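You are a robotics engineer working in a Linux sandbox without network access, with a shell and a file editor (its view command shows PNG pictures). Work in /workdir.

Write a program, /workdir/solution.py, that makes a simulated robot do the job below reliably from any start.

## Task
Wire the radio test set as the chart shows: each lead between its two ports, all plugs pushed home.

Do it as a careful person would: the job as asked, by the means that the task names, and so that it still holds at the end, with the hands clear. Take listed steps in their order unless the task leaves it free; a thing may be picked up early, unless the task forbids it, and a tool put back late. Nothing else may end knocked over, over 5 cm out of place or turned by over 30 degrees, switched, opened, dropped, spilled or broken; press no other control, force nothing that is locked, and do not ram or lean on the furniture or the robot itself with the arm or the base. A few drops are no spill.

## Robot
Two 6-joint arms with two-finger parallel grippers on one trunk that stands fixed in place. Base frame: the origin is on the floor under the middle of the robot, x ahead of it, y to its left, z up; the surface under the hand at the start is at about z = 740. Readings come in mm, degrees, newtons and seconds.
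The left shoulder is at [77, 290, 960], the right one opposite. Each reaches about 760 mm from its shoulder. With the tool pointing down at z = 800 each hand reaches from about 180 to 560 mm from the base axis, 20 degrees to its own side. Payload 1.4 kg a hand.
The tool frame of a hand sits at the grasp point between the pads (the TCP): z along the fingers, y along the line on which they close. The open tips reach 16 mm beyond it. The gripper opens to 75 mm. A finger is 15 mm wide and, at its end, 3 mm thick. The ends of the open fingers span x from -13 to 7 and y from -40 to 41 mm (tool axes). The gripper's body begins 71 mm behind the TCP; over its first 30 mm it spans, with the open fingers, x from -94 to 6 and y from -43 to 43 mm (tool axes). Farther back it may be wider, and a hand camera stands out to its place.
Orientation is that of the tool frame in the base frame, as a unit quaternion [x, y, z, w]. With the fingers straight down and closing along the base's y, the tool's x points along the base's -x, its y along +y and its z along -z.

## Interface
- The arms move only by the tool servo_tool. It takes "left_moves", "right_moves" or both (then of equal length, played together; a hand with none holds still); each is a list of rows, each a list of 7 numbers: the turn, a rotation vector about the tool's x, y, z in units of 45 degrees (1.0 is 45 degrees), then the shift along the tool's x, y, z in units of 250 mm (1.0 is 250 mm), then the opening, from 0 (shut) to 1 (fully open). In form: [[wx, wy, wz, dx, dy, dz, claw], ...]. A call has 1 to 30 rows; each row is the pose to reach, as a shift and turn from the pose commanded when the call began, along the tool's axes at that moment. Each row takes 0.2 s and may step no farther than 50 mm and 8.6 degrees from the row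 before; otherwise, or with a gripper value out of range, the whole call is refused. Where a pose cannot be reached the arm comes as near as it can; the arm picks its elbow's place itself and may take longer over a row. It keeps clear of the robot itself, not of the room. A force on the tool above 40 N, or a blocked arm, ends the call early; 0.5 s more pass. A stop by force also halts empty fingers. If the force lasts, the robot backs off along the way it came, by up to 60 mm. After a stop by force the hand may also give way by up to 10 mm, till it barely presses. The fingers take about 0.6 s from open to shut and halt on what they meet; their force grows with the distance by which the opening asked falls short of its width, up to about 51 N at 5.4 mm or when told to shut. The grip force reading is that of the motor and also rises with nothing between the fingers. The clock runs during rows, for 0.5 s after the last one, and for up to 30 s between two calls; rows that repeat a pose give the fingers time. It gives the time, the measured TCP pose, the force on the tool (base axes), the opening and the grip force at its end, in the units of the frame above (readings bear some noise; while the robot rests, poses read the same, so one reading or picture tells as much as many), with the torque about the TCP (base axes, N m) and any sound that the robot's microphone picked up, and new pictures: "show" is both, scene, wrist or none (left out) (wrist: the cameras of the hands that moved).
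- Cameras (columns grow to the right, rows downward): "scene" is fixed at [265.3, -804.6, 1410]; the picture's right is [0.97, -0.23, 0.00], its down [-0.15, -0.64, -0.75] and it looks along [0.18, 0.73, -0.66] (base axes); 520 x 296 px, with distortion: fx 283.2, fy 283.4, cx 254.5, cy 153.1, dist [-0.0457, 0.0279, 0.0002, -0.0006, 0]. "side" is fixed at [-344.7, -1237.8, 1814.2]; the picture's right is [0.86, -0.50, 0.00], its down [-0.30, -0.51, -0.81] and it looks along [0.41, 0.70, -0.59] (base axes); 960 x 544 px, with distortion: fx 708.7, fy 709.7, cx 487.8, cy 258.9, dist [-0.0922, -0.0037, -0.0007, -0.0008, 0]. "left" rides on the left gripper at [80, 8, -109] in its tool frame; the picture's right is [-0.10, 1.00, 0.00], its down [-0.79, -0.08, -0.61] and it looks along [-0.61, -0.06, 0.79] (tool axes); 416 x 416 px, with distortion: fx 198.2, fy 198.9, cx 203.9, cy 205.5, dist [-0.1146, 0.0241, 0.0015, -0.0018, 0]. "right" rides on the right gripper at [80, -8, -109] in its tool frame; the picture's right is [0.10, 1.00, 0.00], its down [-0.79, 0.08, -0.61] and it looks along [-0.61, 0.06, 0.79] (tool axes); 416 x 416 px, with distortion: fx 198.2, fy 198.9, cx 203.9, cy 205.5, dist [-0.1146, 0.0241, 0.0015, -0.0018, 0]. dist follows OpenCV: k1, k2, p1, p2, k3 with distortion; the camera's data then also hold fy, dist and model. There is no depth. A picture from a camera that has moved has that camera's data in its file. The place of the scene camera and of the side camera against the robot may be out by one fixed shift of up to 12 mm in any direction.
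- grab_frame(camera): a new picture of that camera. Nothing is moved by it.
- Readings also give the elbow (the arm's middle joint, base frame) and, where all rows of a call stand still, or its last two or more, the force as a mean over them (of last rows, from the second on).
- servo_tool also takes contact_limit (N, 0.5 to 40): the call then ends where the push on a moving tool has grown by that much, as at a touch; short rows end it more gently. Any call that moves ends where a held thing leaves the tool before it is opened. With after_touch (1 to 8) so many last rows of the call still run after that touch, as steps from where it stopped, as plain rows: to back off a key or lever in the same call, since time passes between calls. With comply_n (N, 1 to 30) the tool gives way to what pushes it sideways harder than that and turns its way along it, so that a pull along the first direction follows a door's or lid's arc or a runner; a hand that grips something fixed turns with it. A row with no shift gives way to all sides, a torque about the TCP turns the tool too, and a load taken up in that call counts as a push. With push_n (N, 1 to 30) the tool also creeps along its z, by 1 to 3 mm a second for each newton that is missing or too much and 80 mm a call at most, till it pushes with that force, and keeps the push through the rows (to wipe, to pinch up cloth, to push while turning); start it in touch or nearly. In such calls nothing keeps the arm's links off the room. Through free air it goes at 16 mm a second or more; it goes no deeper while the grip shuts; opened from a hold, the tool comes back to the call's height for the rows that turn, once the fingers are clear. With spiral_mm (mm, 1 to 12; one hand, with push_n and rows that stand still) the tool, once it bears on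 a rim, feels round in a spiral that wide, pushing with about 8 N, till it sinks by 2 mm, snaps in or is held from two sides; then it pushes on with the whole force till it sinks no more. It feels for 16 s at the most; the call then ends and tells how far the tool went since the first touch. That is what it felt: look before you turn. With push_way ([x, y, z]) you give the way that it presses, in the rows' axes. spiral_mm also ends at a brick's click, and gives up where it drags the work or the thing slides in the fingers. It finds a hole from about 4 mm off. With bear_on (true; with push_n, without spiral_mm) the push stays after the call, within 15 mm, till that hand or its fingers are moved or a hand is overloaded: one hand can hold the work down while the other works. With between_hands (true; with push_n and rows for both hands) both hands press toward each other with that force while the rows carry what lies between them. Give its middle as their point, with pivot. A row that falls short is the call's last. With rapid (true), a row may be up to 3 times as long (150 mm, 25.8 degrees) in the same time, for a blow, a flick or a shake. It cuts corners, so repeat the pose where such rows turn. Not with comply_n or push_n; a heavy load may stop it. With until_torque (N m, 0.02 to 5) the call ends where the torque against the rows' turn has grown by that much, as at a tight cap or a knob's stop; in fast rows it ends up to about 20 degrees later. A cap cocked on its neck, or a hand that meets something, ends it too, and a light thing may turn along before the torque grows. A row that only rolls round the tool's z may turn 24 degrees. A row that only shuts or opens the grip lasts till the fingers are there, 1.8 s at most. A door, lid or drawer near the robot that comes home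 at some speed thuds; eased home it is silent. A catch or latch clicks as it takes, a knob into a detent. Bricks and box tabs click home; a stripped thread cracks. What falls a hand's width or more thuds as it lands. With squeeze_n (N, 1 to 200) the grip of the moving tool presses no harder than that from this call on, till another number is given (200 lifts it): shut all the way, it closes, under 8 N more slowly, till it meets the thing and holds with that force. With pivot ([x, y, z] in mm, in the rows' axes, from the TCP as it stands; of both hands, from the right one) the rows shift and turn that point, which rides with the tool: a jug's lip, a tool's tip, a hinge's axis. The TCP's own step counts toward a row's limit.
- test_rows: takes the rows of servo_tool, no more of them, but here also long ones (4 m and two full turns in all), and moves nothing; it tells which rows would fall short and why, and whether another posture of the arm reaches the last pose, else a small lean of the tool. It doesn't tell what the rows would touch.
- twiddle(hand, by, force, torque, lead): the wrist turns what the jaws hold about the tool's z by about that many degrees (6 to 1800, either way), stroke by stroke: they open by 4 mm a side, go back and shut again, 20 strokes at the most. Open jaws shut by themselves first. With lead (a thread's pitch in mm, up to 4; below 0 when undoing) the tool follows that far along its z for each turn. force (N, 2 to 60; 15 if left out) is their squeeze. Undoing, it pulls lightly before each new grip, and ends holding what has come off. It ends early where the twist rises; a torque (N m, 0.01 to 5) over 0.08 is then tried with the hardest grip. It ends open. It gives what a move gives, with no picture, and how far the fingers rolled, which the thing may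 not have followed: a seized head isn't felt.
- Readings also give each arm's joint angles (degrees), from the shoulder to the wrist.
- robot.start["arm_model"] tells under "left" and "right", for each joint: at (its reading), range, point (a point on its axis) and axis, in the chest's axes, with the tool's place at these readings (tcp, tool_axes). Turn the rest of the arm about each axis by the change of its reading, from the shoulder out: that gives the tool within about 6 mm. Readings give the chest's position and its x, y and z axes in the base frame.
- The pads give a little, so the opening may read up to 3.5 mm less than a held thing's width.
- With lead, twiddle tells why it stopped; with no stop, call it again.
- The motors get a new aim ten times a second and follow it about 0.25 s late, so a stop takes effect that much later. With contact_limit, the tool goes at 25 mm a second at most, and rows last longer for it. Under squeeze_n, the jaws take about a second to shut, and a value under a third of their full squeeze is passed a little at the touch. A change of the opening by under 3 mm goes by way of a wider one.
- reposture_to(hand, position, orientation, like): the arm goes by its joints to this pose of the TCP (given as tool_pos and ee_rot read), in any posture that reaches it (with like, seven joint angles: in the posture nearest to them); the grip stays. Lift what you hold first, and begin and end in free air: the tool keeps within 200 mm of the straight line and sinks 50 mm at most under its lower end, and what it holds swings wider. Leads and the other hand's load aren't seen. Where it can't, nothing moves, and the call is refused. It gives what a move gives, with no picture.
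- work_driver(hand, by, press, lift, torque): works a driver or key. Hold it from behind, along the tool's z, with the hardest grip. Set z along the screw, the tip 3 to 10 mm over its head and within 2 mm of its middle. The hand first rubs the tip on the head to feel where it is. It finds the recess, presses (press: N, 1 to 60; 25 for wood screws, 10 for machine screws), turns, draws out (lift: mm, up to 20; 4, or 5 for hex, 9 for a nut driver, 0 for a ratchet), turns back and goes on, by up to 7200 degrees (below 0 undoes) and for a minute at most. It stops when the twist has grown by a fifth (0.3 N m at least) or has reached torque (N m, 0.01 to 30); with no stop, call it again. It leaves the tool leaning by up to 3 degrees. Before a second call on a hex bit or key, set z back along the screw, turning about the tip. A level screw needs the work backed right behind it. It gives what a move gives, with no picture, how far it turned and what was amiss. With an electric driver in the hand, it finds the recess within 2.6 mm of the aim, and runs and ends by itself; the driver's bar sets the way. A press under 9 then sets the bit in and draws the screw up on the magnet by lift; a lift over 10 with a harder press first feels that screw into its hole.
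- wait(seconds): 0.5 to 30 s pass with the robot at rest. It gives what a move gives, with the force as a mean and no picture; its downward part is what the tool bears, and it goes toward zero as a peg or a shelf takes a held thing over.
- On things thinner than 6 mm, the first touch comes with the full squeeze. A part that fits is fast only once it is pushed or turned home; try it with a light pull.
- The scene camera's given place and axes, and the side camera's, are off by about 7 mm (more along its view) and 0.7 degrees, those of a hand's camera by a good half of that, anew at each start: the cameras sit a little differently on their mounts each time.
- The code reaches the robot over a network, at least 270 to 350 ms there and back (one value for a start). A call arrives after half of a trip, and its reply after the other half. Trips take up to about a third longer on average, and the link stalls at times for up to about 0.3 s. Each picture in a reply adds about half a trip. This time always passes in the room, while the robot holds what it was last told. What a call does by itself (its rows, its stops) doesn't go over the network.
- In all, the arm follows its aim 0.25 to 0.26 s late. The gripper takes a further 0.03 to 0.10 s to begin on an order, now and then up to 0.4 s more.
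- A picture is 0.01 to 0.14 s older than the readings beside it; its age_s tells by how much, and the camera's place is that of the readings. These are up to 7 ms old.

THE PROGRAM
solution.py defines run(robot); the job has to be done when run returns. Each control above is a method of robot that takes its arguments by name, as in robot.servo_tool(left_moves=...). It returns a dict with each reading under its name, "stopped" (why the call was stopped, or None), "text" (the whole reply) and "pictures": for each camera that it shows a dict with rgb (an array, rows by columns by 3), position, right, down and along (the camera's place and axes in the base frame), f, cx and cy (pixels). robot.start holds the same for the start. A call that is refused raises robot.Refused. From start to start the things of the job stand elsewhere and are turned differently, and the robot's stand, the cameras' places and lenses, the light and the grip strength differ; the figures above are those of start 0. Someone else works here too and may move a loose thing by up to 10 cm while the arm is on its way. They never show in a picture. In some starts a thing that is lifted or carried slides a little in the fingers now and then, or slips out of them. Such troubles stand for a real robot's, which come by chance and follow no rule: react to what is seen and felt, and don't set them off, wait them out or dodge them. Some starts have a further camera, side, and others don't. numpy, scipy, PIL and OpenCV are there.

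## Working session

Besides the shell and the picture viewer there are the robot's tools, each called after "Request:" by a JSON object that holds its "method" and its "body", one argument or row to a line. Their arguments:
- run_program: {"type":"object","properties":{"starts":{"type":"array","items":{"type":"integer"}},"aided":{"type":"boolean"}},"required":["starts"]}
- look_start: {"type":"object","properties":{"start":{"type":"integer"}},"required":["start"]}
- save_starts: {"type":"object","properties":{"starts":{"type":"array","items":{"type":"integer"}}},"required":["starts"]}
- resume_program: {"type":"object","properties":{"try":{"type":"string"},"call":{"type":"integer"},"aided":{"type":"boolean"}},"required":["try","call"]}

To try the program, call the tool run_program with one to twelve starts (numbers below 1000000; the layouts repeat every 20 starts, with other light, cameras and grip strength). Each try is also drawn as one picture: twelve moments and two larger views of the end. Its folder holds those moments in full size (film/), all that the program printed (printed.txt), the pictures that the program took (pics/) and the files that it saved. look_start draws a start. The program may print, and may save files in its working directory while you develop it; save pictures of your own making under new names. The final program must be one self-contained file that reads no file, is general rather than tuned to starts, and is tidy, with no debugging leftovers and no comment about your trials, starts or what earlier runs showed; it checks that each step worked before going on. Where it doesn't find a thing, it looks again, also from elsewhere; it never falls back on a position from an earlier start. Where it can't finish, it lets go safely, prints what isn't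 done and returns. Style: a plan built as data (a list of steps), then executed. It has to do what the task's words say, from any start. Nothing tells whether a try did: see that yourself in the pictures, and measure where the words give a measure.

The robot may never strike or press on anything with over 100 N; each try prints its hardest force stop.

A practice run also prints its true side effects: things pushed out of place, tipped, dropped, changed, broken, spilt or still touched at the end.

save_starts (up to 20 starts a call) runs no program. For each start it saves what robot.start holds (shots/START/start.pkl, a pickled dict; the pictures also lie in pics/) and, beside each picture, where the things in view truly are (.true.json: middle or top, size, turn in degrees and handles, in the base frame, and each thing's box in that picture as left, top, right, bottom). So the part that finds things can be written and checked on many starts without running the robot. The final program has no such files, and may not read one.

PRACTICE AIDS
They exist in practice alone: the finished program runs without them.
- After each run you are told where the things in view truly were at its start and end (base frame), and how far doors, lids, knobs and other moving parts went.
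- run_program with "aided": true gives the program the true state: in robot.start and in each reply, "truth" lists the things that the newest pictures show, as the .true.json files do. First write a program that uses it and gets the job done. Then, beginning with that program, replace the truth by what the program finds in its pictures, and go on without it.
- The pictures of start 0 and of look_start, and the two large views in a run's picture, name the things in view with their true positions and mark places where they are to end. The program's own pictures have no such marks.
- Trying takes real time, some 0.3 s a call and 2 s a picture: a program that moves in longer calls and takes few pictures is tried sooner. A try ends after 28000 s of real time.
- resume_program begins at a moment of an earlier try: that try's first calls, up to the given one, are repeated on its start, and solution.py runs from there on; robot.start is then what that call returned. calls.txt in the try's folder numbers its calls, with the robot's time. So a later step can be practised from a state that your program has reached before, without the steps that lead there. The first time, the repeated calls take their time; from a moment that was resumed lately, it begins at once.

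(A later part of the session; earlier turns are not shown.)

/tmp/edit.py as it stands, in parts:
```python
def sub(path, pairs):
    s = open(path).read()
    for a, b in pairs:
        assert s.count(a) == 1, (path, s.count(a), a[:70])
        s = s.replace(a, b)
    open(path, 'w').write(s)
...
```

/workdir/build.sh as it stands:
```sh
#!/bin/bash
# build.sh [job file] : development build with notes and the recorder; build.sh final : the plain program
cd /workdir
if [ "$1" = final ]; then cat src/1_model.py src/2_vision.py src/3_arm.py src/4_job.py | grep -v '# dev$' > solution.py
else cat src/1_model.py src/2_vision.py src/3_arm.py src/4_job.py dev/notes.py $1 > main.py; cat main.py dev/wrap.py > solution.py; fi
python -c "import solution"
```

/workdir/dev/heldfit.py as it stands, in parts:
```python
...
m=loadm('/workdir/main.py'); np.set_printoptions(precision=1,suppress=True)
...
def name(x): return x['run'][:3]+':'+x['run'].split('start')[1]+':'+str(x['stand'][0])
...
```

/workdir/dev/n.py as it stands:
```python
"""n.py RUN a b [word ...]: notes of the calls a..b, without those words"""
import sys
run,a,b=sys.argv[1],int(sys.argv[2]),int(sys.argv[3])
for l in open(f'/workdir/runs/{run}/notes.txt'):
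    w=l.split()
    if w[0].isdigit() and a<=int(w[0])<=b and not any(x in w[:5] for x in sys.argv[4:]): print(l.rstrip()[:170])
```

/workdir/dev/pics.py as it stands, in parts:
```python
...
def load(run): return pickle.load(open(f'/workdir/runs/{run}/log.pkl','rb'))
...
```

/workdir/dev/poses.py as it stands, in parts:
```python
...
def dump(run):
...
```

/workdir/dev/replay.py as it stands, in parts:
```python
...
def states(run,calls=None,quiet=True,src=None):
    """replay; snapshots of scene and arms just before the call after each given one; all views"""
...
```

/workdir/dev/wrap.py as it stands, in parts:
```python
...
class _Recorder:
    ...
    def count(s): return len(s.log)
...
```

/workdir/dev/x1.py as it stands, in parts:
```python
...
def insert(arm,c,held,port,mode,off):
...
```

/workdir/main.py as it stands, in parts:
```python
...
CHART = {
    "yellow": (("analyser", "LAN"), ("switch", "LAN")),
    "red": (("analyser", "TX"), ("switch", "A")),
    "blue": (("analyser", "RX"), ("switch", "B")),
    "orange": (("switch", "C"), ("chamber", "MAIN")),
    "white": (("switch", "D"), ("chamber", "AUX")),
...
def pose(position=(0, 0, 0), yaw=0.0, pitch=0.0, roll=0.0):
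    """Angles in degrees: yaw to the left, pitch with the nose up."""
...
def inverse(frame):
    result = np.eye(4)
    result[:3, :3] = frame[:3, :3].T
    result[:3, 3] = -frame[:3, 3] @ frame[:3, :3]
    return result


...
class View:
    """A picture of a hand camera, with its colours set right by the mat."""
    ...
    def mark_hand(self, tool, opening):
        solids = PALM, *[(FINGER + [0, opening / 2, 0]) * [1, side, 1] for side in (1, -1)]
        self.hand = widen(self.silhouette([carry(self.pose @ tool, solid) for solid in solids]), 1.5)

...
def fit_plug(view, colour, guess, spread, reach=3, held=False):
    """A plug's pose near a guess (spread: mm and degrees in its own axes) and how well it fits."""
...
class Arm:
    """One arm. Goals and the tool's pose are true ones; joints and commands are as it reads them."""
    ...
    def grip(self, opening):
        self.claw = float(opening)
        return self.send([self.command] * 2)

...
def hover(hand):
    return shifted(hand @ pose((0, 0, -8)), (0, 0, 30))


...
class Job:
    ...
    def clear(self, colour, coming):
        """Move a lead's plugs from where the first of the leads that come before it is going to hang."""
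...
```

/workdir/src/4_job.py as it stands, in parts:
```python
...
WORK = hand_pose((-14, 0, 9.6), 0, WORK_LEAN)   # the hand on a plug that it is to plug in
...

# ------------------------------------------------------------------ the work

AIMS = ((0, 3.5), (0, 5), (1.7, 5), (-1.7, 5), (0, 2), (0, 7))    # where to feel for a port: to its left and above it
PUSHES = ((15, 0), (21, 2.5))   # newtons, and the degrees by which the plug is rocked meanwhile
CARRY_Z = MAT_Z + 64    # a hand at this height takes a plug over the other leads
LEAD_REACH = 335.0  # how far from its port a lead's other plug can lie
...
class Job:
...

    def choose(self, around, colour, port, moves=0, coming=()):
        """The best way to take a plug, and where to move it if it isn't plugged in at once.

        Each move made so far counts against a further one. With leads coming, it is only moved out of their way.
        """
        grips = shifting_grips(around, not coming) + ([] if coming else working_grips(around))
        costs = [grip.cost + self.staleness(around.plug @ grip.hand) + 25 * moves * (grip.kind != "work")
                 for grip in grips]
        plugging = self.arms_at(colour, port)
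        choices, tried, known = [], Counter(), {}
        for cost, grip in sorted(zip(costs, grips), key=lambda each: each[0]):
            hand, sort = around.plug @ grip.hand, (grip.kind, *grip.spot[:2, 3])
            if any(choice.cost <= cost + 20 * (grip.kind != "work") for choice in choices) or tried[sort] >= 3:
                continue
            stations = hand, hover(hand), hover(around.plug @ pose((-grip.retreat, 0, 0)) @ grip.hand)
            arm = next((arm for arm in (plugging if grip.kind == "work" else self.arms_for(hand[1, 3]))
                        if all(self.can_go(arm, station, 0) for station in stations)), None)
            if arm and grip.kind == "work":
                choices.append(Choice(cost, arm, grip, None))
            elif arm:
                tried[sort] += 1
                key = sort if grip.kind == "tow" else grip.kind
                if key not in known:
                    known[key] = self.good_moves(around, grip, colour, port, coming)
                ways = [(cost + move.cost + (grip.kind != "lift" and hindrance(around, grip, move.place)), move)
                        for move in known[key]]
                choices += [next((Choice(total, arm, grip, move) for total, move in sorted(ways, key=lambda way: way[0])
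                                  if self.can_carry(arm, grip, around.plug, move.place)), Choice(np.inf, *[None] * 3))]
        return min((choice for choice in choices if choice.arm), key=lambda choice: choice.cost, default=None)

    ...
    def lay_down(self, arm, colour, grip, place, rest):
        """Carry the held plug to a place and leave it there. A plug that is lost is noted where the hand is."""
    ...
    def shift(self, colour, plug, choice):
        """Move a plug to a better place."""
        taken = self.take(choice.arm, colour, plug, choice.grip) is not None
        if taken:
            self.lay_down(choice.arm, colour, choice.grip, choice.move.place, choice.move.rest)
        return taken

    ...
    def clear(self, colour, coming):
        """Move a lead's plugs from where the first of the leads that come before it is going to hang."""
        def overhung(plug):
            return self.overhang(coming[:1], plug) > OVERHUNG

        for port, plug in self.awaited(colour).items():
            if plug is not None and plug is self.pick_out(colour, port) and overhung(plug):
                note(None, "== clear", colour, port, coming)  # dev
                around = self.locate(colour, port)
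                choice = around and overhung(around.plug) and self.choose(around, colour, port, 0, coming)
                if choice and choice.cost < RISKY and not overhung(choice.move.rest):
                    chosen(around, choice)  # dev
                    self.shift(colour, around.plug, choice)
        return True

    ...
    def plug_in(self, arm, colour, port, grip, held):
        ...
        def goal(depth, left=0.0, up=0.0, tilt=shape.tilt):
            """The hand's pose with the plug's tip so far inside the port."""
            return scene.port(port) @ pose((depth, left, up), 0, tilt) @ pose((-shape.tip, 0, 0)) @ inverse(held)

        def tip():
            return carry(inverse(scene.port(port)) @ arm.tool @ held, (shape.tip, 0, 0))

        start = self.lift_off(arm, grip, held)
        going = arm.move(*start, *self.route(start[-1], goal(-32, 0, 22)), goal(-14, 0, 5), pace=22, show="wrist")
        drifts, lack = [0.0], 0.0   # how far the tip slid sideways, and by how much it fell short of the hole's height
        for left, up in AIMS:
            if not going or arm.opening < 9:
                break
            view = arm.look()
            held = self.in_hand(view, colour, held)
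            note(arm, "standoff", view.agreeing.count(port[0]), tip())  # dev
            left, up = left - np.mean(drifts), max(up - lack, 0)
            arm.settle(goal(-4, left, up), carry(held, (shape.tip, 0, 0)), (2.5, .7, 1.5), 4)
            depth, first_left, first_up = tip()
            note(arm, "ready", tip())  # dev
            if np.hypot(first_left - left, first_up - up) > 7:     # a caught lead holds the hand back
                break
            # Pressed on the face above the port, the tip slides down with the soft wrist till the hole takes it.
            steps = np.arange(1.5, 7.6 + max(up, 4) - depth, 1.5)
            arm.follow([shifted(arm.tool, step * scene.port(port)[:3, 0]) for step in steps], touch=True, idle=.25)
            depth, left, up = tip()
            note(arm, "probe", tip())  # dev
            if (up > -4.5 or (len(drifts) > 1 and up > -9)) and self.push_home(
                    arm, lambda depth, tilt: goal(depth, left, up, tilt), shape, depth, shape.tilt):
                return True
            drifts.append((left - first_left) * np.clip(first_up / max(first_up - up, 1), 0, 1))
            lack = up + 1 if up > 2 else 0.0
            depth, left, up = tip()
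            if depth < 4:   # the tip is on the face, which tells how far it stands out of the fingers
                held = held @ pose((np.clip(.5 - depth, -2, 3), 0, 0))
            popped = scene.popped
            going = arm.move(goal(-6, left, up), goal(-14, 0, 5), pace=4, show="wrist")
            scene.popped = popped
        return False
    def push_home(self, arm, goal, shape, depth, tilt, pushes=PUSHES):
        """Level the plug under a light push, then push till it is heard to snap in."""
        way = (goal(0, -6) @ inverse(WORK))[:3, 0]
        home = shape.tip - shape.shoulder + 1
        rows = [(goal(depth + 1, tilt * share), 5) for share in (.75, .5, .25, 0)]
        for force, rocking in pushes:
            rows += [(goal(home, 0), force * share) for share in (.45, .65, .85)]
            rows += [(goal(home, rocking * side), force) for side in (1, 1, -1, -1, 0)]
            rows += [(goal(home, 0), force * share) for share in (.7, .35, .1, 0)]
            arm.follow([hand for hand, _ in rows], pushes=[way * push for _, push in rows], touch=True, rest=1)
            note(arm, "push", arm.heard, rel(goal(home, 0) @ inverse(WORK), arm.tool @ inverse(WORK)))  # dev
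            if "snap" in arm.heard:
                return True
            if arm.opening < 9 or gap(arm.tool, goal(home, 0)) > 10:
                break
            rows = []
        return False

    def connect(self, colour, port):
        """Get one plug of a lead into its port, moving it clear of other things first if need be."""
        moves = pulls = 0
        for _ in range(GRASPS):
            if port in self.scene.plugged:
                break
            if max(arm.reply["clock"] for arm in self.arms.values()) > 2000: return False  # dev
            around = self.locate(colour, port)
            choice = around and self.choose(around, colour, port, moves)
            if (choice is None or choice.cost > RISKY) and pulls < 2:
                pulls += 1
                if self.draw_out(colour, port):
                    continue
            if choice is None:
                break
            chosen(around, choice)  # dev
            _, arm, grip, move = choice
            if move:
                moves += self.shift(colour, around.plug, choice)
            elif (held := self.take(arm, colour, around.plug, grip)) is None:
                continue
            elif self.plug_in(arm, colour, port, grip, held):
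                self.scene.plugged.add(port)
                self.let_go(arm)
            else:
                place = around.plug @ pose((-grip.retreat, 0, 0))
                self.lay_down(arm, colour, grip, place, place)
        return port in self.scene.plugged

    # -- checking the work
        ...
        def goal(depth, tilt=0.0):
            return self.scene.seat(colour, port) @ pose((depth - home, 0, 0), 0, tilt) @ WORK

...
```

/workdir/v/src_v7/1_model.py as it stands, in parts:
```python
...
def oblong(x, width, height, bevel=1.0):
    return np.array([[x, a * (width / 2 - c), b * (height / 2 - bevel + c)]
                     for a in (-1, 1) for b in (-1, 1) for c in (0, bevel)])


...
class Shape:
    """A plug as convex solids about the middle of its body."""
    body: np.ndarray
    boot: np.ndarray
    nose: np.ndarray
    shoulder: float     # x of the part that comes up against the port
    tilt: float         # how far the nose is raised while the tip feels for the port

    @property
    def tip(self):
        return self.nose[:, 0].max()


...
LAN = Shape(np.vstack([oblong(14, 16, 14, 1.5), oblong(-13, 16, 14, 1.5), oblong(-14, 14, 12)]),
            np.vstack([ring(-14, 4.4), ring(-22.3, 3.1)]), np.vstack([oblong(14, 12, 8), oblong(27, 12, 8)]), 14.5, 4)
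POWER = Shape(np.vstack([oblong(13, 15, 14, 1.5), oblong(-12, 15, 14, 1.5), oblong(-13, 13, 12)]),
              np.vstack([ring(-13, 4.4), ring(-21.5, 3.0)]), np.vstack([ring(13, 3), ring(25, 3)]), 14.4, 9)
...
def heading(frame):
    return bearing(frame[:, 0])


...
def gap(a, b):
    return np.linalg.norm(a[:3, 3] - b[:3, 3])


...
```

```bash
cd /workdir; cat > dev/hoverfit.py <<'E'
import sys,pickle; sys.path.insert(0,'/workdir/dev')
from heldfit import *
logs={}
def hoverview(x):
    if x['run'] not in logs: logs.clear(); logs[x['run']]=load(x['run'])[1]
    side='left' if x['side']=='l' else 'right'; r=logs[x['run']][x['hover']-1][2]
    v=m.View(r['pictures'][side]); plug=m.pose((0,0,m.PLUG_Z)); v.pose=m.hover(plug@m.WORK)@m.inverse(x['T']); v.mark_hand(x['T'],26); return v,plug
def dipped(plug,d): return plug@m.pose((12,0,-7))@m.pose(pitch=-d)@m.pose((-12,0,7))
if __name__=='__main__':
    R=[]
    for x in A:
        v,plug=hoverview(x); c=x['what'][0]
        fs=[m.fit_plug(v,c,dipped(plug,d),(2,8,2.5,8,2,3),10) for d in (0,6,12,18)]
        pit=[np.degrees(np.arcsin(p[2,0])) for p,_ in fs]; f=[f for _,f in fs]
        up=max([p[2] for p in x['probes']] or [np.nan])
        R.append((name(x),c,np.array(f),np.array(pit),up,len(x['probes']),x['ups'][0]))
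    pickle.dump(R,open('/workdir/v/hover.pkl','wb'))
    for n,c,f,p,up,k,u in R:
        if f.argmax()>0 and p[f.argmax()]<-4 or up>1.5: print(n,c,(f*100).round().astype(int),p,'probe',up,k,'inhand',u)
E
time python dev/hoverfit.py
```

```text
022:21:54 red [38 41 50 55] [ -0.3  -6.4 -13.1 -17.6] probe 0.6 1 inhand 0.7
022:21:210 orange [66 66 67 52] [ -0.8  -2.8  -5.5 -16.7] probe -1.1 1 inhand -2.1
022:21:233 orange [66 66 68 48] [ -0.2  -2.5  -5.3 -16.6] probe -1.2 1 inhand -1.3
022:22:30 yellow [59 58 62 45] [ -1.6  -3.1  -4.9 -16.7] probe -0.6 1 inhand -0.1
022:22:88 red [30 35 35  2] [ -0.8  -4.2 -10.2 -18.2] probe -1.1 1 inhand 0.3
022:22:254 orange [44 50 52 54] [ -0.7  -4.4 -10.9 -16.6] probe 0.0 1 inhand -1.4
022:24:94 blue [82 83 75 59] [ -2.6  -4.9  -8.6 -15.7] probe -1.0 1 inhand -1.6
022:24:138 red [55 60 61 60] [  0.   -3.1 -11.5 -17.3] probe -0.6 1 inhand -1.3
022:24:164 red [48 51 57 52] [ -1.5  -4.6  -7.6 -17.6] probe -2.2 1 inhand -2.7
022:24:217 orange [52 54 55 46] [ -0.9  -3.9  -8.7 -17. ] probe 0.5 1 inhand -2.1
022:25:21 black [53 53 49 55] [  0.2  -1.4 -11.7 -17.4] probe -1.0 1 inhand 0.3
022:25:158 red [46 51 60 68] [ -0.   -4.2 -13.8 -17.6] probe -0.8 1 inhand -2.7
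022:25:254 blue [37 41 37 25] [ -2.   -7.8 -13.2 -18.9] probe nan 0 inhand -1.2
022:25:398 yellow [18 19 16 18] [ -0.9  -6.2 -11.3 -18.6] probe -0.4 1 inhand -2.0
022:27:101 red [46 68 70 70] [ -0.2  -8.6 -12.4 -18.2] probe 0.6 1 inhand -0.4
022:27:112 red [56 67 63 66] [  1.1  -5.2 -11.3 -17.6] probe -0.5 1 inhand -0.3
022:27:209 orange [56 60 60 49] [  0.4  -3.1  -6.8 -17.7] probe -1.1 1 inhand -2.7
022:27:258 orange [50 53 61 52] [ -1.2  -3.7  -9.7 -16.9] probe -0.2 1 inhand -2.5
022:31:178 red [50 56 59 59] [ -0.6  -3.7 -10.4 -17.1] probe -3.2 1 inhand -3.9
022:31:224 orange [52 53 55 48] [ -1.8  -4.7  -7.5 -17.1] probe -1.0 1 inhand -3.0
022:36:38 red [34 38 42  2] [ -0.2  -4.5 -11.  -17.8] probe 0.6 1 inhand -2.1
022:36:285 orange [37 40 46 48] [ -0.3  -3.9 -12.1 -17.7] probe -0.7 1 inhand -0.1
022:39:162 red [60 64 64 61] [ -0.5  -3.3  -9.1 -17.6] probe -0.0 1 inhand -1.1
022:39:286 orange [58 58 61 53] [ -3.1  -5.1  -7.7 -17.5] probe 2.0 1 inhand -0.5
022:39:357 red [57 59 57 60] [  0.4  -2.9  -9.4 -16.3] probe -1.0 1 inhand -0.5
023:40:21 blue [58 69 64 52] [ -0.5  -4.7  -8.3 -17.6] probe 1.1 1 inhand -1.7
023:40:100 yellow [51 51 51 44] [ -2.9  -4.4  -6.3 -17.8] probe 1.5 1 inhand -0.5
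023:40:113 red [57 59 64 57] [ -0.2  -2.8  -7.8 -16.7] probe -0.6 1 inhand -0.8
023:40:125 red [41 45 49 54] [ -0.5  -3.5 -11.2 -16.8] probe -0.5 1 inhand -2.6
023:40:163 orange [51 52 58 49] [ -1.   -4.   -8.2 -16.6] probe -0.2 1 inhand -0.9
023:42:218 red [49 52 56 55] [ -1.   -4.8 -12.  -17.2] probe -1.8 1 inhand -3.0
023:42:251 orange [52 51 54 49] [ -1.3  -4.7  -7.6 -16.5] probe -0.8 1 inhand -3.4
023:43:142 blue [48 50 50 50] [ -0.3  -4.8 -11.4 -16.9] probe 0.3 1 inhand -1.2
023:43:167 blue [78 78 74 60] [ -1.9  -4.1 -10.1 -16.7] probe 0.6 1 inhand -2.7
023:43:273 red [60 64 67 59] [ -0.4  -2.8  -7.8 -17.1] probe -2.6 1 inhand -4.1
023:43:431 orange [55 59 62 46] [  0.   -3.8  -8.2 -16.9] probe -0.5 1 inhand -2.9
023:45:53 yellow [53 53 54 44] [ -1.4  -3.1  -6.2 -17.4] probe -0.2 1 inhand -1.3
023:45:64 red [58 60 65 58] [  0.3  -2.2 -10.5 -16.9] probe -0.8 1 inhand -1.6
023:45:75 red [47 51 52 56] [ -0.7  -4.1 -10.6 -17.4] probe -2.1 1 inhand -4.5
023:45:109 orange [57 57 58 48] [ -2.3  -4.5  -8.  -17.1] probe -0.3 1 inhand 0.3
023:45:265 blue [81 81 66 55] [ -0.3  -4.8  -9.3 -17.3] probe 0.2 1 inhand 0.0
023:46:93 blue [77 77 80 60] [ -0.5  -2.7  -5.4 -16.6] probe -1.8 1 inhand -3.5
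023:46:161 orange [65 65 67 47] [  0.1  -2.4  -6.2 -17.6] probe -0.2 1 inhand -0.3
023:46:228 yellow [47 48 50 38] [ -2.2  -4.3  -7.4 -17.2] probe -2.3 1 inhand -2.2
023:47:94 orange [56 59 55 51] [ -1.4  -4.2  -7.2 -17.2] probe -0.5 1 inhand -1.7
023:47:109 orange [46 50 57 49] [ -1.5  -4.5  -9.5 -17.4] probe 0.2 1 inhand -1.4
023:47:204 blue [62 64 65 55] [ -1.9  -5.   -8.5 -17.2] probe -0.3 1 inhand -1.1
023:48:47 black [79 82 79 57] [ -0.   -4.1  -6.9 -17.9] probe -0.3 1 inhand -3.3
023:48:212 red [55 59 64 53] [ -0.4  -4.4  -7.9 -16.9] probe -1.0 1 inhand -2.9
023:48:280 red [67 69 70 54] [ -0.6  -2.8  -5.7 -17.6] probe 0.3 1 inhand -0.0
023:51:132 yellow [46 43 44 44] [ -3.8  -5.6  -7.9 -17.5] probe 2.3 1 inhand -2.8
023:51:177 red [29 32 30  6] [ -1.7  -4.5 -10.6 -18. ] probe -0.6 1 inhand -1.8
023:51:200 orange [59 60 64 52] [ -0.3  -2.8  -6.  -16.8] probe 0.0 1 inhand -1.2
023:51:215 orange [48 49 51 51] [ -1.9  -4.6 -10.3 -17.4] probe 0.2 1 inhand -0.8
023:52:155 orange [58 60 61 53] [ -1.1  -3.2  -5.8 -16.5] probe -0.2 1 inhand -1.1
023:52:168 orange [60 62 67 51] [ -1.   -3.4  -6.6 -15.8] probe -1.2 1 inhand -2.2
023:52:195 red [47 55 59 53] [ -1.3  -5.7  -9.3 -16.9] probe -1.6 1 inhand -2.8
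023:52:209 red [49 56 58 61] [  0.5  -5.2 -11.4 -17.7] probe -1.5 2 inhand -2.0
023:53:169 red [51 59 57 58] [ -0.7  -4.7 -10.2 -17.9] probe 0.0 1 inhand -2.5
023:53:181 red [53 58 59 60] [ -0.8  -3.7 -11.5 -17.6] probe 0.2 1 inhand -3.0
023:53:281 yellow [54 54 55 43] [ -2.9  -4.5  -6.3 -17. ] probe 0.1 1 inhand 0.1
023:53:304 orange [55 57 63 52] [ -0.9  -3.5  -6.1 -16.9] probe -1.1 1 inhand -0.7
023:56:76 blue [58 60 58 63] [  0.   -3.  -11.9 -17.3] probe -1.3 1 inhand -3.6
023:56:133 red [59 62 64 51] [ -0.5  -4.2  -7.2 -17. ] probe -1.1 1 inhand -2.4
023:56:148 red [42 47 54 49] [ -1.3  -4.3 -10.1 -17.5] probe -1.7 1 inhand -4.3
023:56:242 orange [61 63 67 49] [ -0.8  -2.9  -5.6 -17.8] probe -0.5 1 inhand -1.9
023:56:256 orange [47 50 55 49] [ -2.1  -5.5 -10.7 -17.1] probe -0.1 1 inhand -3.3
023:59:32 red [59 66 67 61] [  0.   -3.3  -7.5 -16.5] probe -0.6 1 inhand -0.2
023:59:83 red [55 59 63 55] [ -0.7  -3.1  -6.5 -16.9] probe -2.9 1 inhand -4.0
023:59:127 white [77 79 60 47] [ -1.2  -4.4  -9.4 -18. ] probe -0.3 1 inhand 3.5
023:59:168 blue [60 64 56 51] [ -0.6  -5.3 -11.6 -16.2] probe -0.6 1 inhand -3.1
023:59:230 orange [54 53 60 50] [ -0.5  -3.4  -7.9 -16.9] probe -0.6 1 inhand -2.8
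024:61:237 orange [62 64 66 52] [ -0.5  -2.7  -5.3 -17.7] probe -1.3 1 inhand -1.5
024:61:263 orange [45 62 60 60] [ -0.5  -9.1 -10.9 -14.3] probe 4.4 6 inhand 3.2
024:63:394 red [49 49 51 60] [  0.8  -2.9 -10.8 -19.4] probe -0.6 1 inhand -1.8
024:63:427 red [54 56 61 56] [ -0.   -2.9 -10.1 -17. ] probe -0.4 1 inhand -1.0
024:63:452 yellow [45 48 56 56] [ -2.   -7.6 -15.5 -17.4] probe 8.3 6 inhand 4.7
024:63:505 yellow [43 44 54 52] [ -2.9  -7.  -17.3 -16.8] probe 8.4 6 inhand 5.9
024:63:556 yellow [46 44 53 50] [ -2.5  -6.4 -15.8 -17.3] probe 9.2 6 inhand 4.6
024:63:605 yellow [50 47 39 46] [ -2.6  -7.2 -15.4 -18.4] probe 8.8 6 inhand 4.4
024:64:107 blue [36 40 46 35] [ -0.5  -6.6 -11.5 -16.5] probe 3.1 1 inhand 3.1
024:64:146 red [40 60 65 66] [  0.6  -6.3 -13.  -16. ] probe -1.0 2 inhand -2.3
024:64:216 orange [59 59 58 51] [ -4.7  -7.3  -9.6 -16. ] probe 1.3 1 inhand -1.2
024:64:240 orange [63 65 65 33] [ -0.7  -3.4  -6.7 -17.8] probe -1.4 1 inhand -2.3
024:65:20 black [57 55 53 59] [  0.3  -1.4 -11.8 -17.3] probe -1.3 1 inhand -0.9
024:65:142 red [61 63 64 57] [ -0.3  -4.1  -7.  -16.7] probe 0.3 1 inhand -0.1
024:65:155 red [41 47 60 62] [  0.5  -6.2 -14.  -18.1] probe -1.5 1 inhand -1.8
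024:65:551 blue [58 61 67 67] [ -1.9  -4.7 -14.5 -17.5] probe 0.8 1 inhand -0.4
024:69:146 yellow [36 43 44 44] [ -2.2  -4.5 -10.9 -17.1] probe 0.1 3 inhand -0.8
024:69:249 red [38 44 54 65] [ -0.2  -6.8 -11.3 -17.6] probe 0.5 1 inhand -2.2
024:69:275 orange [46 47 51 46] [ -0.5  -6.3 -12.1 -17.9] probe nan 0 inhand -1.9
024:69:293 orange [28 32 33 30] [ -1.   -4.9 -10.6 -17.4] probe -5.8 2 inhand 0.1
024:70:71 red [48 52 56 53] [  0.1  -3.6 -10.3 -16.9] probe -0.0 1 inhand -0.8
024:70:192 orange [57 60 56 44] [ -1.6  -5.5  -9.6 -16.6] probe 0.6 1 inhand -0.3
024:70:219 orange [49 54 55 50] [ -0.   -3.4 -11.2 -17. ] probe -0.2 1 inhand -2.2
024:70:252 black [50 50 63 69] [ -0.7  -7.4 -12.9 -18.6] probe 6.1 6 inhand 2.6
024:70:305 black [55 58 75 77] [ -0.5  -6.4 -15.8 -16.4] probe 6.7 6 inhand 4.6
024:70:357 black [45 55 56 66] [ -0.4  -8.   -9.3 -18.1] probe 6.4 6 inhand 1.8
024:70:423 black [78 79 78 58] [ -2.3  -3.8  -5.4 -17.1] probe 1.6 1 inhand 1.5
024:71:74 blue [77 77 79 52] [  0.4  -2.2  -6.  -17.3] probe -0.2 1 inhand -1.3
024:71:136 yellow [36 39 43 47] [  0.   -5.5 -11.6 -18.6] probe 2.2 1 inhand -1.2
024:71:161 red [56 64 60 59] [  0.6  -4.1 -11.  -17.2] probe -0.6 1 inhand -1.4
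024:71:214 red [50 54 60 21] [ -0.1  -3.1  -7.6 -16.8] probe -1.4 1 inhand -3.2
024:71:238 orange [52 55 60 52] [ -1.   -3.6  -7.5 -16.9] probe -6.2 2 inhand -5.9
024:71:261 orange [47 49 49 50] [ -0.8  -4.4 -10.3 -17.8] probe -0.9 1 inhand -3.2
024:73:31 black [50 50 44 50] [  1.4  -0.4 -11.8 -17.5] probe 0.0 1 inhand 0.7
024:73:43 black [61 54 56 61] [  0.3  -6.1 -11.7 -17.6] probe -0.9 1 inhand 1.4
024:73:143 blue [53 58 53 43] [ -0.5  -6.4  -8.7 -17.6] probe -0.5 1 inhand -1.8
024:73:156 red [51 55 58 64] [  0.   -3.6 -12.  -17.6] probe -0.5 1 inhand -2.1
024:73:169 red [57 61 59 64] [ -1.   -3.9 -11.9 -17.3] probe -0.3 1 inhand -2.0
024:73:182 yellow [52 49 56 49] [ -1.2  -2.8  -7.4 -17. ] probe -0.6 2 inhand -1.8
024:74:59 red [56 61 60 63] [ -0.5  -4.2 -11.2 -18.1] probe -0.4 1 inhand -0.6
024:74:72 red [57 62 67 61] [ -1.1  -3.9  -8.8 -17.7] probe -0.0 1 inhand -0.9
024:75:168 black [50 50 50 51] [  0.5  -4.7 -11.4 -16.8] probe -2.3 1 inhand -3.4
024:75:209 red [54 59 59 60] [ -0.3  -3.2 -11.2 -18.3] probe 0.7 1 inhand 0.1
024:77:36 red [70 72 75 58] [  0.3  -2.3  -6.1 -16.6] probe -1.2 1 inhand -2.1
024:77:50 red [30 35 30 33] [ -0.9  -4.4 -13.2 -18.3] probe -0.3 1 inhand -2.1
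024:77:151 yellow [42 42 35 37] [ -2.1  -3.3 -12.2 -18. ] probe 1.6 4 inhand -2.1
024:77:198 orange [34 34 26 29] [ -0.4  -4.4 -10.6 -17.7] probe -1.7 2 inhand 0.2
024:78:68 orange [60 60 60 48] [ -1.6  -4.2  -6.4 -16.5] probe 0.8 1 inhand -1.1
024:78:91 black [69 71 73 55] [ -0.2  -2.8  -7.6 -18.1] probe 0.5 1 inhand 0.8
024:78:113 red [58 62 68 58] [ -1.   -3.4  -6.5 -17.1] probe -1.0 1 inhand -1.0
024:78:129 red [50 55 54 55] [ -1.3  -4.5  -9.  -18. ] probe -0.2 1 inhand -1.1
real	0m56.717s
user	0m53.602s
sys	0m1.484s
```

```bash
cd /workdir; cp -r src v/src_v7b; python - <<'E'
import sys; sys.path.insert(0,'dev')
from edit import sub
sub('src/1_model.py',[
('''    tilt: float         # how far the nose is raised while the tip feels for the port
''','''    tilt: float         # how far the nose is raised while the tip feels for the port
    narrowest: float = 9.0      # fingers that shut farther than this don't hold it fit for its port
'''),
('''oblong(27, 12, 8)]), 14.5, 4)''','''oblong(27, 12, 8)]),
            14.5, 4, 13.6)'''),
])
sub('src/4_job.py',[
('''# ------------------------------------------------------------------ the work
''','''def weariness(done, kind, plug):
    """A cost for yet another move, and a greater one for doing again what has left a plug lying as it was."""
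    in_vain = [earlier for earlier, old in done if gap(old, plug) < 25 and abs(heading(inverse(old) @ plug)) < 20]
    return 25 * sum("work" not in (earlier, kind) for earlier, _ in done) + 70 * in_vain.count(kind)


# ------------------------------------------------------------------ the work
'''),
('''CARRY_Z = ''','''MOST_SLANT = 11.0   # a hand that is pitched up farther at a port has its camera on the mat
CARRY_Z = '''),
('''    def choose(self, around, colour, port, moves=0, coming=()):
        """The best way to take a plug, and where to move it if it isn't plugged in at once.

        Each move made so far counts against a further one. With leads coming, it is only moved out of their way.
        """''','''    def choose(self, around, colour, port, done=(), coming=()):
        """The best way to take a plug, and where to move it if it isn't plugged in at once.

        What has been done with it so far counts. With leads coming, it is only moved out of their way.
        """'''),
('''+ 25 * moves * (grip.kind != "work")
''','''+ weariness(done, grip.kind, around.plug)
'''),
('''self.choose(around, colour, port, 0, coming)''','''self.choose(around, colour, port, (), coming)'''),
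('''            if not going or arm.opening < 9:''','''            if not going or arm.opening < shape.narrowest:'''),
('''            if (up > -4.5 or (len(drifts) > 1 and up > -9)) and self.push_home(
                    arm, lambda depth, tilt: goal(depth, left, up, tilt), shape, depth, shape.tilt):
                return True
''','''            # A tip that is taken much higher or lower than expected belongs to a plug that slants in the fingers.
            slant = np.clip(np.degrees((up - np.clip(up, -2.2, 1)) / 22), -MOST_SLANT, MOST_SLANT)
            if (up > -4.5 or (len(drifts) > 1 and up > -9)) and self.push_home(
                    arm, lambda depth, tilt: goal(depth, left, up, slant + tilt), shape, depth, shape.tilt - slant):
                return True
'''),
('''        way = (goal(0, -6) @ inverse(WORK))[:3, 0]
''','''        way = pose(yaw=heading(goal(0, 0) @ inverse(WORK)), pitch=-5)[:3, 0]
'''),
('''        moves = pulls = 0
''','''        done, pulls = [], 0
'''),
('''self.choose(around, colour, port, moves)''','''self.choose(around, colour, port, done)'''),
('''                moves += self.shift(colour, around.plug, choice)
''','''                done += [(grip.kind, around.plug)] if self.shift(colour, around.plug, choice) else []
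'''),
('''                self.lay_down(arm, colour, grip, place, place)
''','''                self.lay_down(arm, colour, grip, place, place)
                done.append((grip.kind, place))
'''),
('''> 2000: return False  # dev''','''> 3500: return False  # dev'''),
])
E
./build.sh; cat dev/snap.py dev/resume.py
```

```text
"""snap.py RUN CALL: the scene and arms just after that call -> /workdir/v/snap.pkl"""
import sys,os; sys.path.insert(0,'/workdir/dev')
from replay import *
os.chdir('/tmp'); k=int(sys.argv[2])
m,rb,arms,out,views=states(sys.argv[1],[k]); pickle.dump(out[k],open('/workdir/v/snap.pkl','wb')); print(out[k]['scene']['plugged'])

_Job = Job
class Job(_Job):
    def __init__(self, robot):
        import pickle
        S = pickle.load(open('/workdir/v/snap.pkl', 'rb'))
        init = Arm.__init__
        def restored(a, robot, side, scene):
            a.__dict__.update(S[side]); a.robot, a.scene, a.reply = robot, scene, robot.start
        Arm.__init__ = restored
        _Job.__init__(self, robot)
        self.scene.__dict__.update(S['scene'])
    def take_stock(self): return True
SURVEY = []
```

```bash
cd /workdir; mkdir -p v/snaps; cat > dev/snap.py <<'E'
"""snap.py RUN CALL[:colour:label] ..: the scene and arms just after those calls -> /workdir/v/snaps/"""
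import sys,os; sys.path.insert(0,'/workdir/dev')
from replay import *
os.chdir('/tmp'); A=[a.split(':') for a in sys.argv[2:]]
m,rb,arms,out,views=states(sys.argv[1],[int(a[0]) for a in A])
for a in A:
    k=int(a[0]); s=out[k]; s['clock']=rb.log[k-1][2]['clock']; s['only']=a[1:]
    pickle.dump(s,open(f'/workdir/v/snaps/{sys.argv[1]}_{k}.pkl','wb')); print(k,s['clock'],len(s['scene']['plugged']))
E
cat > dev/resume.py <<'E'

_Job = Job
class Job(_Job):
    def __init__(self, robot):
        import pickle, glob
        S = min((pickle.load(open(f, 'rb')) for f in glob.glob('/workdir/v/snaps/*.pkl')), key=lambda s: abs(s['clock'] - robot.start['clock']))
        init = Arm.__init__
        def restored(a, robot, side, scene):
            a.__dict__.update(S[side]); a.robot, a.scene, a.reply = robot, scene, robot.start
        Arm.__init__ = restored
        _Job.__init__(self, robot)
        self.scene.__dict__.update(S['scene']); self.only = S['only']
    def take_stock(self): return True
    def wiring_plan(self):
        if not self.only: return _Job.wiring_plan(self)
        return [("connect", self.only[0], p) for p in CHART[self.only[0]] if f"{p[0][0]}{p[1]}" == self.only[1]]
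SURVEY = []
E
(python dev/snap.py 024_start63 49:white:cAUX 445:yellow:sLAN > /tmp/s1.txt 2>&1 &) ; python dev/snap.py 024_start70 246:black:cDC;  python dev/snap.py 024_start61 256:orange:cMAIN; sleep 60; cat /tmp/s1.txt; sed -n '49,50p;445,446p' runs/024_start63/calls.txt | cut -c1-120
```

```text
replay: done
246 719.9 11
replay: done
256 727.4 11
49 160.2 s servo_tool
50 163.5 s servo_tool
445 1416.6 s servo_tool
446 1418.9 s servo_tool
```

```bash
cd /workdir; ./build.sh dev/resume.py; (python dev/snap.py 024_start63 246:red:aTX > /tmp/s2.txt 2>&1 &); sleep 100; cat /tmp/s1.txt; python dev/n.py 024_start63 240 252 | cut -c1-120
```

```text
replay: done
49 160.2 2
445 1416.6 8
240 732s r down [2. 1.2 1.7] f[-2. -2. 1.]
241 733s r down [0.9 1.4 -1.1] f[-1. -2. 2.]
242 735s r shut 12.6 f[-1. -2. 1.]
243 740s r in hand 0.57 -0.5 f[-2. -3. 1.]
243 740s r standoff 3 [-17.4 5.7 4.4] f[-2. -3. 1.]
244 742s r ready [-4.1 0.3 4.6] f[-2. -4. 1.]
245 746s r probe [2.9 -0.1 -1.2] f[-4. -3. 2.]
246 750s r push snap [-0.2 0.4 -0.2 -0.1 -0.2 0.2] f[-4. -4. 1.]
249 758s r locate 7 [0.84, 0.8] [(366, -181, 80), (322, -201, 33)] f[2. 1. -1.]
251 768s r grip right ('drag', 0, 18, 0, 0) 46 90 work 0 (366, -109, 7) f[-1. 2. -0.]
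```

Request:
{"method": "resume_program", "body": {
  "try": "024_start70",
  "call": 246
}}

```text
start 70: the program ran to its end; ended at 760 s after 15 calls; force stops 1, the hardest at 40 N; side effects: none; picture: runs/025_start70/film.png
truly, at the start (base frame, mm): yellow lead middle [376.0, 139.0, 743.0]; yellow plug middle [477.0, 202.0, 747.0], turned -79.0 degrees; yellow plug middle [494.0, 118.0, 747.0], turned -79.0 degrees; red lead middle [361.0, -44.0, 743.0]; red plug middle [453.0, 12.0, 747.0], turned -69.0 degrees; red plug middle [484.0, -68.0, 747.0], turned -69.0 degrees; blue lead middle [261.0, 136.0, 744.0]; blue plug middle [331.0, 232.0, 747.0], turned -57.0 degrees; blue plug middle [377.0, 157.0, 747.0], turned -58.0 degrees; orange lead middle [316.0, -461.0, 743.0]; orange plug middle [430.0, -431.0, 747.0], turned -97.0 degrees; orange plug middle [420.0, -517.0, 747.0], turned -97.0 degrees; white lead middle [310.0, -140.0, 743.0]; white plug middle [423.0, -107.0, 747.0], turned -96.0 degrees; white plug middle [415.0, -193.0, 747.0], turned -96.0 degrees; black lead middle [307.0, -340.0, 743.0]
truly, at the end (base frame, mm): yellow lead middle [423.0, 172.0, 753.0]; yellow plug middle [517.0, 295.0, 770.0], turned -90.0 degrees; yellow plug middle [517.0, 50.0, 770.0], turned -91.0 degrees; red lead middle [422.0, 123.0, 754.0]; red plug middle [515.0, 239.0, 770.0], turned -88.0 degrees; red plug middle [515.0, -2.0, 770.0], turned -91.0 degrees; blue lead middle [422.0, 59.0, 755.0]; blue plug middle [515.0, 185.0, 770.0], turned -89.0 degrees; blue plug middle [515.0, -54.0, 770.0], turned -90.0 degrees; orange lead middle [421.0, -222.0, 756.0]; orange plug middle [515.0, -107.0, 770.0], turned -88.0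 degrees; orange plug middle [515.0, -345.0, 770.0], turned -91.0 degrees; white lead middle [421.0, -280.0, 754.0]; white plug middle [515.0, -159.0, 770.0], turned -88.0 degrees; white plug middle [515.0, -400.0, 770.0], turned -93.0 degrees; black lead middle [425.0, -328.0, 754.0]
All six leads are plugged in.
calls 15 pics 4 real 56 in calls 54
```

```bash
cd /workdir; cut -c1-120 runs/025_start70/notes.txt; cat /tmp/s2.txt
```

```text
== take_stock
== connect black ('chamber', 'DC')
2 724s r locate 5 [0.68] [(453, -259, -54)] f[-3. 1. -1.]
3 727s r locate 8 [0.63] [(453, -261, -48)] f[-4. -1. -1.]
3 727s r grip right ('work', 0) 0 0 work 0 False f[-4. -1. -1.]
4 732s r hover 3 0.53 [-1.7 -1. -1.9 0.3 1.6 -0.6] f[-0. -0. 1.]
6 736s r down [0.3 1.1 0.4] f[-0. -0. 2.]
7 737s r shut 14.6 f[0. 0. 1.]
8 742s r in hand 0.34 2.7 f[-2. 1. 2.]
8 742s r standoff 0 [-15.7 -3.5 7.4] f[-2. 1. 2.]
10 746s r ready [-3. 0.7 3.6] f[-2. 1. 1.]
11 749s r probe [4.3 1.4 4.1] f[-9. 2. 6.]
12 753s r push snap [-2.3 -0.7 0.1 -0.1 0. 0.2] f[-10. 1. 7.]
== release left
== release right
== park left
== park right
replay: done
246 749.8 6
```

Request:
{"method": "resume_program", "body": {
  "try": "024_start63",
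  "call": 445
}}

```text
start 63: the program ran to its end; ended at 1478 s after 22 calls; force stops 0; side effects: none; picture: runs/026_start63/film.png
truly, at the start (base frame, mm): yellow lead middle [317.0, 103.0, 743.0]; yellow plug middle [436.0, 119.0, 747.0], turned -103.0 degrees; yellow plug middle [416.0, 35.0, 747.0], turned -103.0 degrees; red lead middle [290.0, -37.0, 744.0]; red plug middle [418.0, 0.0, 747.0], turned -91.0 degrees; red plug middle [380.0, -96.0, 747.0], turned -93.0 degrees; blue lead middle [262.0, 232.0, 743.0]; blue plug middle [379.0, 244.0, 747.0], turned -106.0 degrees; blue plug middle [356.0, 161.0, 747.0], turned -106.0 degrees; orange lead middle [254.0, -545.0, 743.0]; orange plug middle [330.0, -455.0, 747.0], turned -61.0 degrees; orange plug middle [371.0, -531.0, 747.0], turned -61.0 degrees; white lead middle [272.0, -141.0, 744.0]; white plug middle [387.0, -156.0, 747.0], turned -118.0 degrees; white plug middle [349.0, -232.0, 747.0], turned -120.0 degrees; black lead middle [324.0, -392.0, 743.0]
truly, at the end (base frame, mm): yellow lead middle [409.0, 88.0, 747.0]; yellow plug middle [524.0, 51.0, 747.0], turned -126.0 degrees; yellow plug middle [466.0, 0.0, 771.0], turned -90.0 degrees; red lead middle [386.0, 60.0, 769.0]; red plug middle [465.0, -52.0, 770.0], turned -90.0 degrees; red plug middle [465.0, 189.0, 770.0], turned -86.0 degrees; blue lead middle [394.0, 17.0, 763.0]; blue plug middle [465.0, -104.0, 770.0], turned -91.0 degrees; blue plug middle [465.0, 134.0, 770.0], turned -88.0 degrees; orange lead middle [270.0, -524.0, 743.0]; orange plug middle [371.0, -437.0, 747.0], turned -66.0 degrees; orange plug middle [371.0, -531.0, 747.0], turned -61.0 degrees; white lead middle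 [371.0, -323.0, 756.0]; white plug middle [465.0, -208.0, 770.0], turned -90.0 degrees; white plug middle [464.0, -450.0, 769.0], turned -91.0 degrees; black lead middle [373.0, -384.0, 753.0]
Not done: the yellow lead is not in the analyser's port LAN.
Not done: the orange lead is not in the switch's port C.
Not done: the orange lead is not in the chamber's port MAIN.
calls 22 pics 5 real 67 in calls 64
```

```bash
cd /workdir; cut -c1-120 runs/026_start63/notes.txt | grep -v ==
```

```text
2 1421s l locate 5 [0.56] [(533, 47, -35)] f[-3. 1. -1.]
3 1425s l locate 10 [0.55, 0.48] [(384, -67, -46), (535, 48, -34)] f[-0. 1. 1.]
5 1434s r locate 8 [0.67, 0.35] [(384, -64, -50), (535, 48, -34)] f[-3. -2. 0.]
5 1434s r grip right ('work', 0) 1 1 work 1 False f[-3. -2. 0.]
6 1439s r hover 5 0.47 [-1.2 -2. -1.5 1.7 1. 1.8] f[-1. -3. 1.]
11 1447s r down [1.7 -3.8 -1.2] f[-0. 0. 1.]
12 1448s r down [2. -3.1 -1.3] f[-0. 1. 2.]
13 1450s r down [1.8 -3.2 -1.4] f[-0. -0. 2.]
14 1451s r shut 14.4 f[-0. -0. 2.]
15 1456s r in hand 0.36 4.0 f[-2. -2. 1.]
15 1456s r standoff 4 [-17.8 -1.6 6.8] f[-2. -2. 1.]
16 1458s r ready [-3. 0.7 3.8] f[-2. -1. 1.]
17 1461s r probe [0.9 0.5 2.9] f[-8. -3. 6.]
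18 1466s r push [-6.4 -0.7 3.2 -1.4 0.6 0.7] f[-9. -3. 6.]
19 1469s r push snap [-2.8 0.4 1.7 -0.4 -0.6 -0.3] f[-4. 0. 5.]
```

Request:
{"method": "resume_program", "body": {
  "try": "024_start63",
  "call": 49
}}

```text
start 63: the program ran to its end; ended at 203 s after 15 calls; force stops 0; side effects: none; picture: runs/027_start63/film.png
truly, at the start (base frame, mm): yellow lead middle [317.0, 103.0, 743.0]; yellow plug middle [436.0, 119.0, 747.0], turned -103.0 degrees; yellow plug middle [416.0, 35.0, 747.0], turned -103.0 degrees; red lead middle [290.0, -37.0, 744.0]; red plug middle [418.0, 0.0, 747.0], turned -91.0 degrees; red plug middle [380.0, -96.0, 747.0], turned -93.0 degrees; blue lead middle [262.0, 232.0, 743.0]; blue plug middle [379.0, 244.0, 747.0], turned -106.0 degrees; blue plug middle [356.0, 161.0, 747.0], turned -106.0 degrees; orange lead middle [254.0, -545.0, 743.0]; orange plug middle [330.0, -455.0, 747.0], turned -61.0 degrees; orange plug middle [371.0, -531.0, 747.0], turned -61.0 degrees; white lead middle [272.0, -141.0, 744.0]; white plug middle [387.0, -156.0, 747.0], turned -118.0 degrees; white plug middle [349.0, -232.0, 747.0], turned -120.0 degrees; black lead middle [324.0, -392.0, 743.0]
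truly, at the end (base frame, mm): yellow lead middle [317.0, 103.0, 743.0]; yellow plug middle [436.0, 119.0, 747.0], turned -103.0 degrees; yellow plug middle [416.0, 35.0, 747.0], turned -103.0 degrees; red lead middle [313.0, -155.0, 743.0]; red plug middle [397.0, -26.0, 747.0], turned -43.0 degrees; red plug middle [380.0, -153.0, 747.0], turned -21.0 degrees; blue lead middle [262.0, 232.0, 743.0]; blue plug middle [379.0, 244.0, 747.0], turned -106.0 degrees; blue plug middle [356.0, 161.0, 747.0], turned -106.0 degrees; orange lead middle [267.0, -526.0, 743.0]; orange plug middle [360.0, -429.0, 747.0], turned -64.0 degrees; orange plug middle [371.0, -531.0, 747.0], turned -61.0 degrees; white lead middle [358.0, -318.0, 750.0]; white plug middle [405.0, -145.0, 747.0], turned -39.0 degrees; white plug middle [464.0, -450.0, 768.0], turned -88.0 degrees; black lead middle [373.0, -387.0, 754.0]
Not done: the yellow lead is not in the analyser's port LAN.
Not done: the yellow lead is not in the switch's port LAN.
Not done: the red lead is not in the analyser's port TX.
Not done: the red lead is not in the switch's port A.
Not done: the blue lead is not in the analyser's port RX.
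Not done: the blue lead is not in the switch's port B.
Not done: the orange lead is not in the switch's port C.
Not done: the orange lead is not in the chamber's port MAIN.
Not done: the white lead is not in the switch's port D.
calls 15 pics 4 real 55 in calls 53
```

Request:
{"method": "resume_program", "body": {
  "try": "024_start63",
  "call": 246
}}

```text
start 63: the program ran to its end; ended at 863 s after 34 calls; force stops 0; side effects: none; picture: runs/028_start63/film.png
truly, at the start (base frame, mm): yellow lead middle [317.0, 103.0, 743.0]; yellow plug middle [436.0, 119.0, 747.0], turned -103.0 degrees; yellow plug middle [416.0, 35.0, 747.0], turned -103.0 degrees; red lead middle [290.0, -37.0, 744.0]; red plug middle [418.0, 0.0, 747.0], turned -91.0 degrees; red plug middle [380.0, -96.0, 747.0], turned -93.0 degrees; blue lead middle [262.0, 232.0, 743.0]; blue plug middle [379.0, 244.0, 747.0], turned -106.0 degrees; blue plug middle [356.0, 161.0, 747.0], turned -106.0 degrees; orange lead middle [254.0, -545.0, 743.0]; orange plug middle [330.0, -455.0, 747.0], turned -61.0 degrees; orange plug middle [371.0, -531.0, 747.0], turned -61.0 degrees; white lead middle [272.0, -141.0, 744.0]; white plug middle [387.0, -156.0, 747.0], turned -118.0 degrees; white plug middle [349.0, -232.0, 747.0], turned -120.0 degrees; black lead middle [324.0, -392.0, 743.0]
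truly, at the end (base frame, mm): yellow lead middle [294.0, 64.0, 743.0]; yellow plug middle [393.0, 89.0, 747.0], turned -100.0 degrees; yellow plug middle [416.0, 36.0, 747.0], turned -91.0 degrees; red lead middle [401.0, 26.0, 761.0]; red plug middle [465.0, 189.0, 770.0], turned -88.0 degrees; red plug middle [447.0, -132.0, 764.0], turned -77.0 degrees; blue lead middle [381.0, -18.0, 754.0]; blue plug middle [465.0, -104.0, 770.0], turned -91.0 degrees; blue plug middle [445.0, 91.0, 748.0], turned -49.0 degrees; orange lead middle [268.0, -529.0, 743.0]; orange plug middle [368.0, -448.0, 747.0], turned -67.0 degrees; orange plug middle [371.0, -531.0, 747.0], turned -61.0 degrees; white lead middle [400.0, -284.0, 765.0]; white plug middle [433.0, -147.0, 748.0], turned -129.0 degrees; white plug middle [465.0, -449.0, 770.0], turned -94.0 degrees; black lead middle [373.0, -386.0, 754.0]
Not done: the yellow lead is not in the analyser's port LAN.
Not done: the yellow lead is not in the switch's port LAN.
Not done: the red lead is not in the switch's port A.
Not done: the orange lead is not in the switch's port C.
Not done: the orange lead is not in the chamber's port MAIN.
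calls 34 pics 7 real 110 in calls 94
```

```bash
cd /workdir; grep -v == runs/027_start63/notes.txt | tail -4 | cut -c1-100; cut -c1-130 runs/028_start63/notes.txt | grep -v ==; python dev/encl.py 028 | grep -i pop; python - <<'E'
import sys; sys.path.insert(0,'dev')
from pics import *
_,log=load('028_start63')
print([(k+1,r.get('heard')) for k,(n,kw,r,_) in enumerate(log) if isinstance(r,dict) and r.get('heard')],[k+1 for k,(n,kw,r,_) in enumerate(log) if r.get('pictures')])
E
python dev/pics.py 028_start63 a 1-34
```

```text
9 184s r ready [-3.9 -0. 3.4] f[-2. 0. 2.]
10 188s r probe [0.9 0.5 -3.3] f[-9. 1. 5.]
11 192s r push [-5.1 -0.1 0.3 0.8 0.6 -0.5] f[-8. 2. 9.]
12 196s r push snap [-3.1 0.2 0.2 0.7 0.2 -0.2] f[-4. -0. 6.]
2 760s l locate 13 [0.61] [(337, -171, 31)] f[-4. 4. -1.]
4 769s r locate 7 [0.84, 0.78] [(338, -171, 31), (374, -259, 32)] f[-2. -1. 0.]
6 778s r grip right ('drag', 0, 18, 0, 0) 46 99 work 0 (356, -99, 32) f[-1. 2. -2.]
8 796s r hover 3 0.83 [0. -0.2 -1.3 0.3 1.1 0.1] f[-2. -2. 1.]
10 800s r down [0.7 0.2 -1.7] f[-1. -1. 1.]
11 802s r shut 14.4 f[-2. -1. 3.]
15 811s r WEDGED 26.4 f[1. -0. -2.]
20 822s r locate 8 [0.83, 0.74] [(351, -99, 31), (391, -255, 20)] f[-3. -1. 0.]
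20 792s l grip left ('work', 0) 0 0 work 0 False f[-2. -2. -1.]
22 832s l hover 6 0.63 [-0. 0.1 -1.2 2.2 0.6 1. ] f[-2. 5. 1.]
25 838s l down [0.5 1.5 -0.6] f[-1. 5. 1.]
26 839s l shut 14.4 f[-1. 6. 1.]
27 845s l in hand 0.48 -2.6 f[-2. -0. 2.]
27 845s l standoff 3 [-14.3 -4.1 1.7] f[-2. -0. 2.]
29 848s l ready [-4. -0. 3.9] f[-2. -1. 2.]
30 852s l probe [3.2 0.3 -0.6] f[-8. 0. 4.]
31 856s l push snap [-0.1 -0.1 0.1 -0.1 -0.2 -0.2] f[-8. 0. 6.]
028_start63 pops []
[(31, 'snap')] [2, 4, 6, 8, 20, 22, 27]
```

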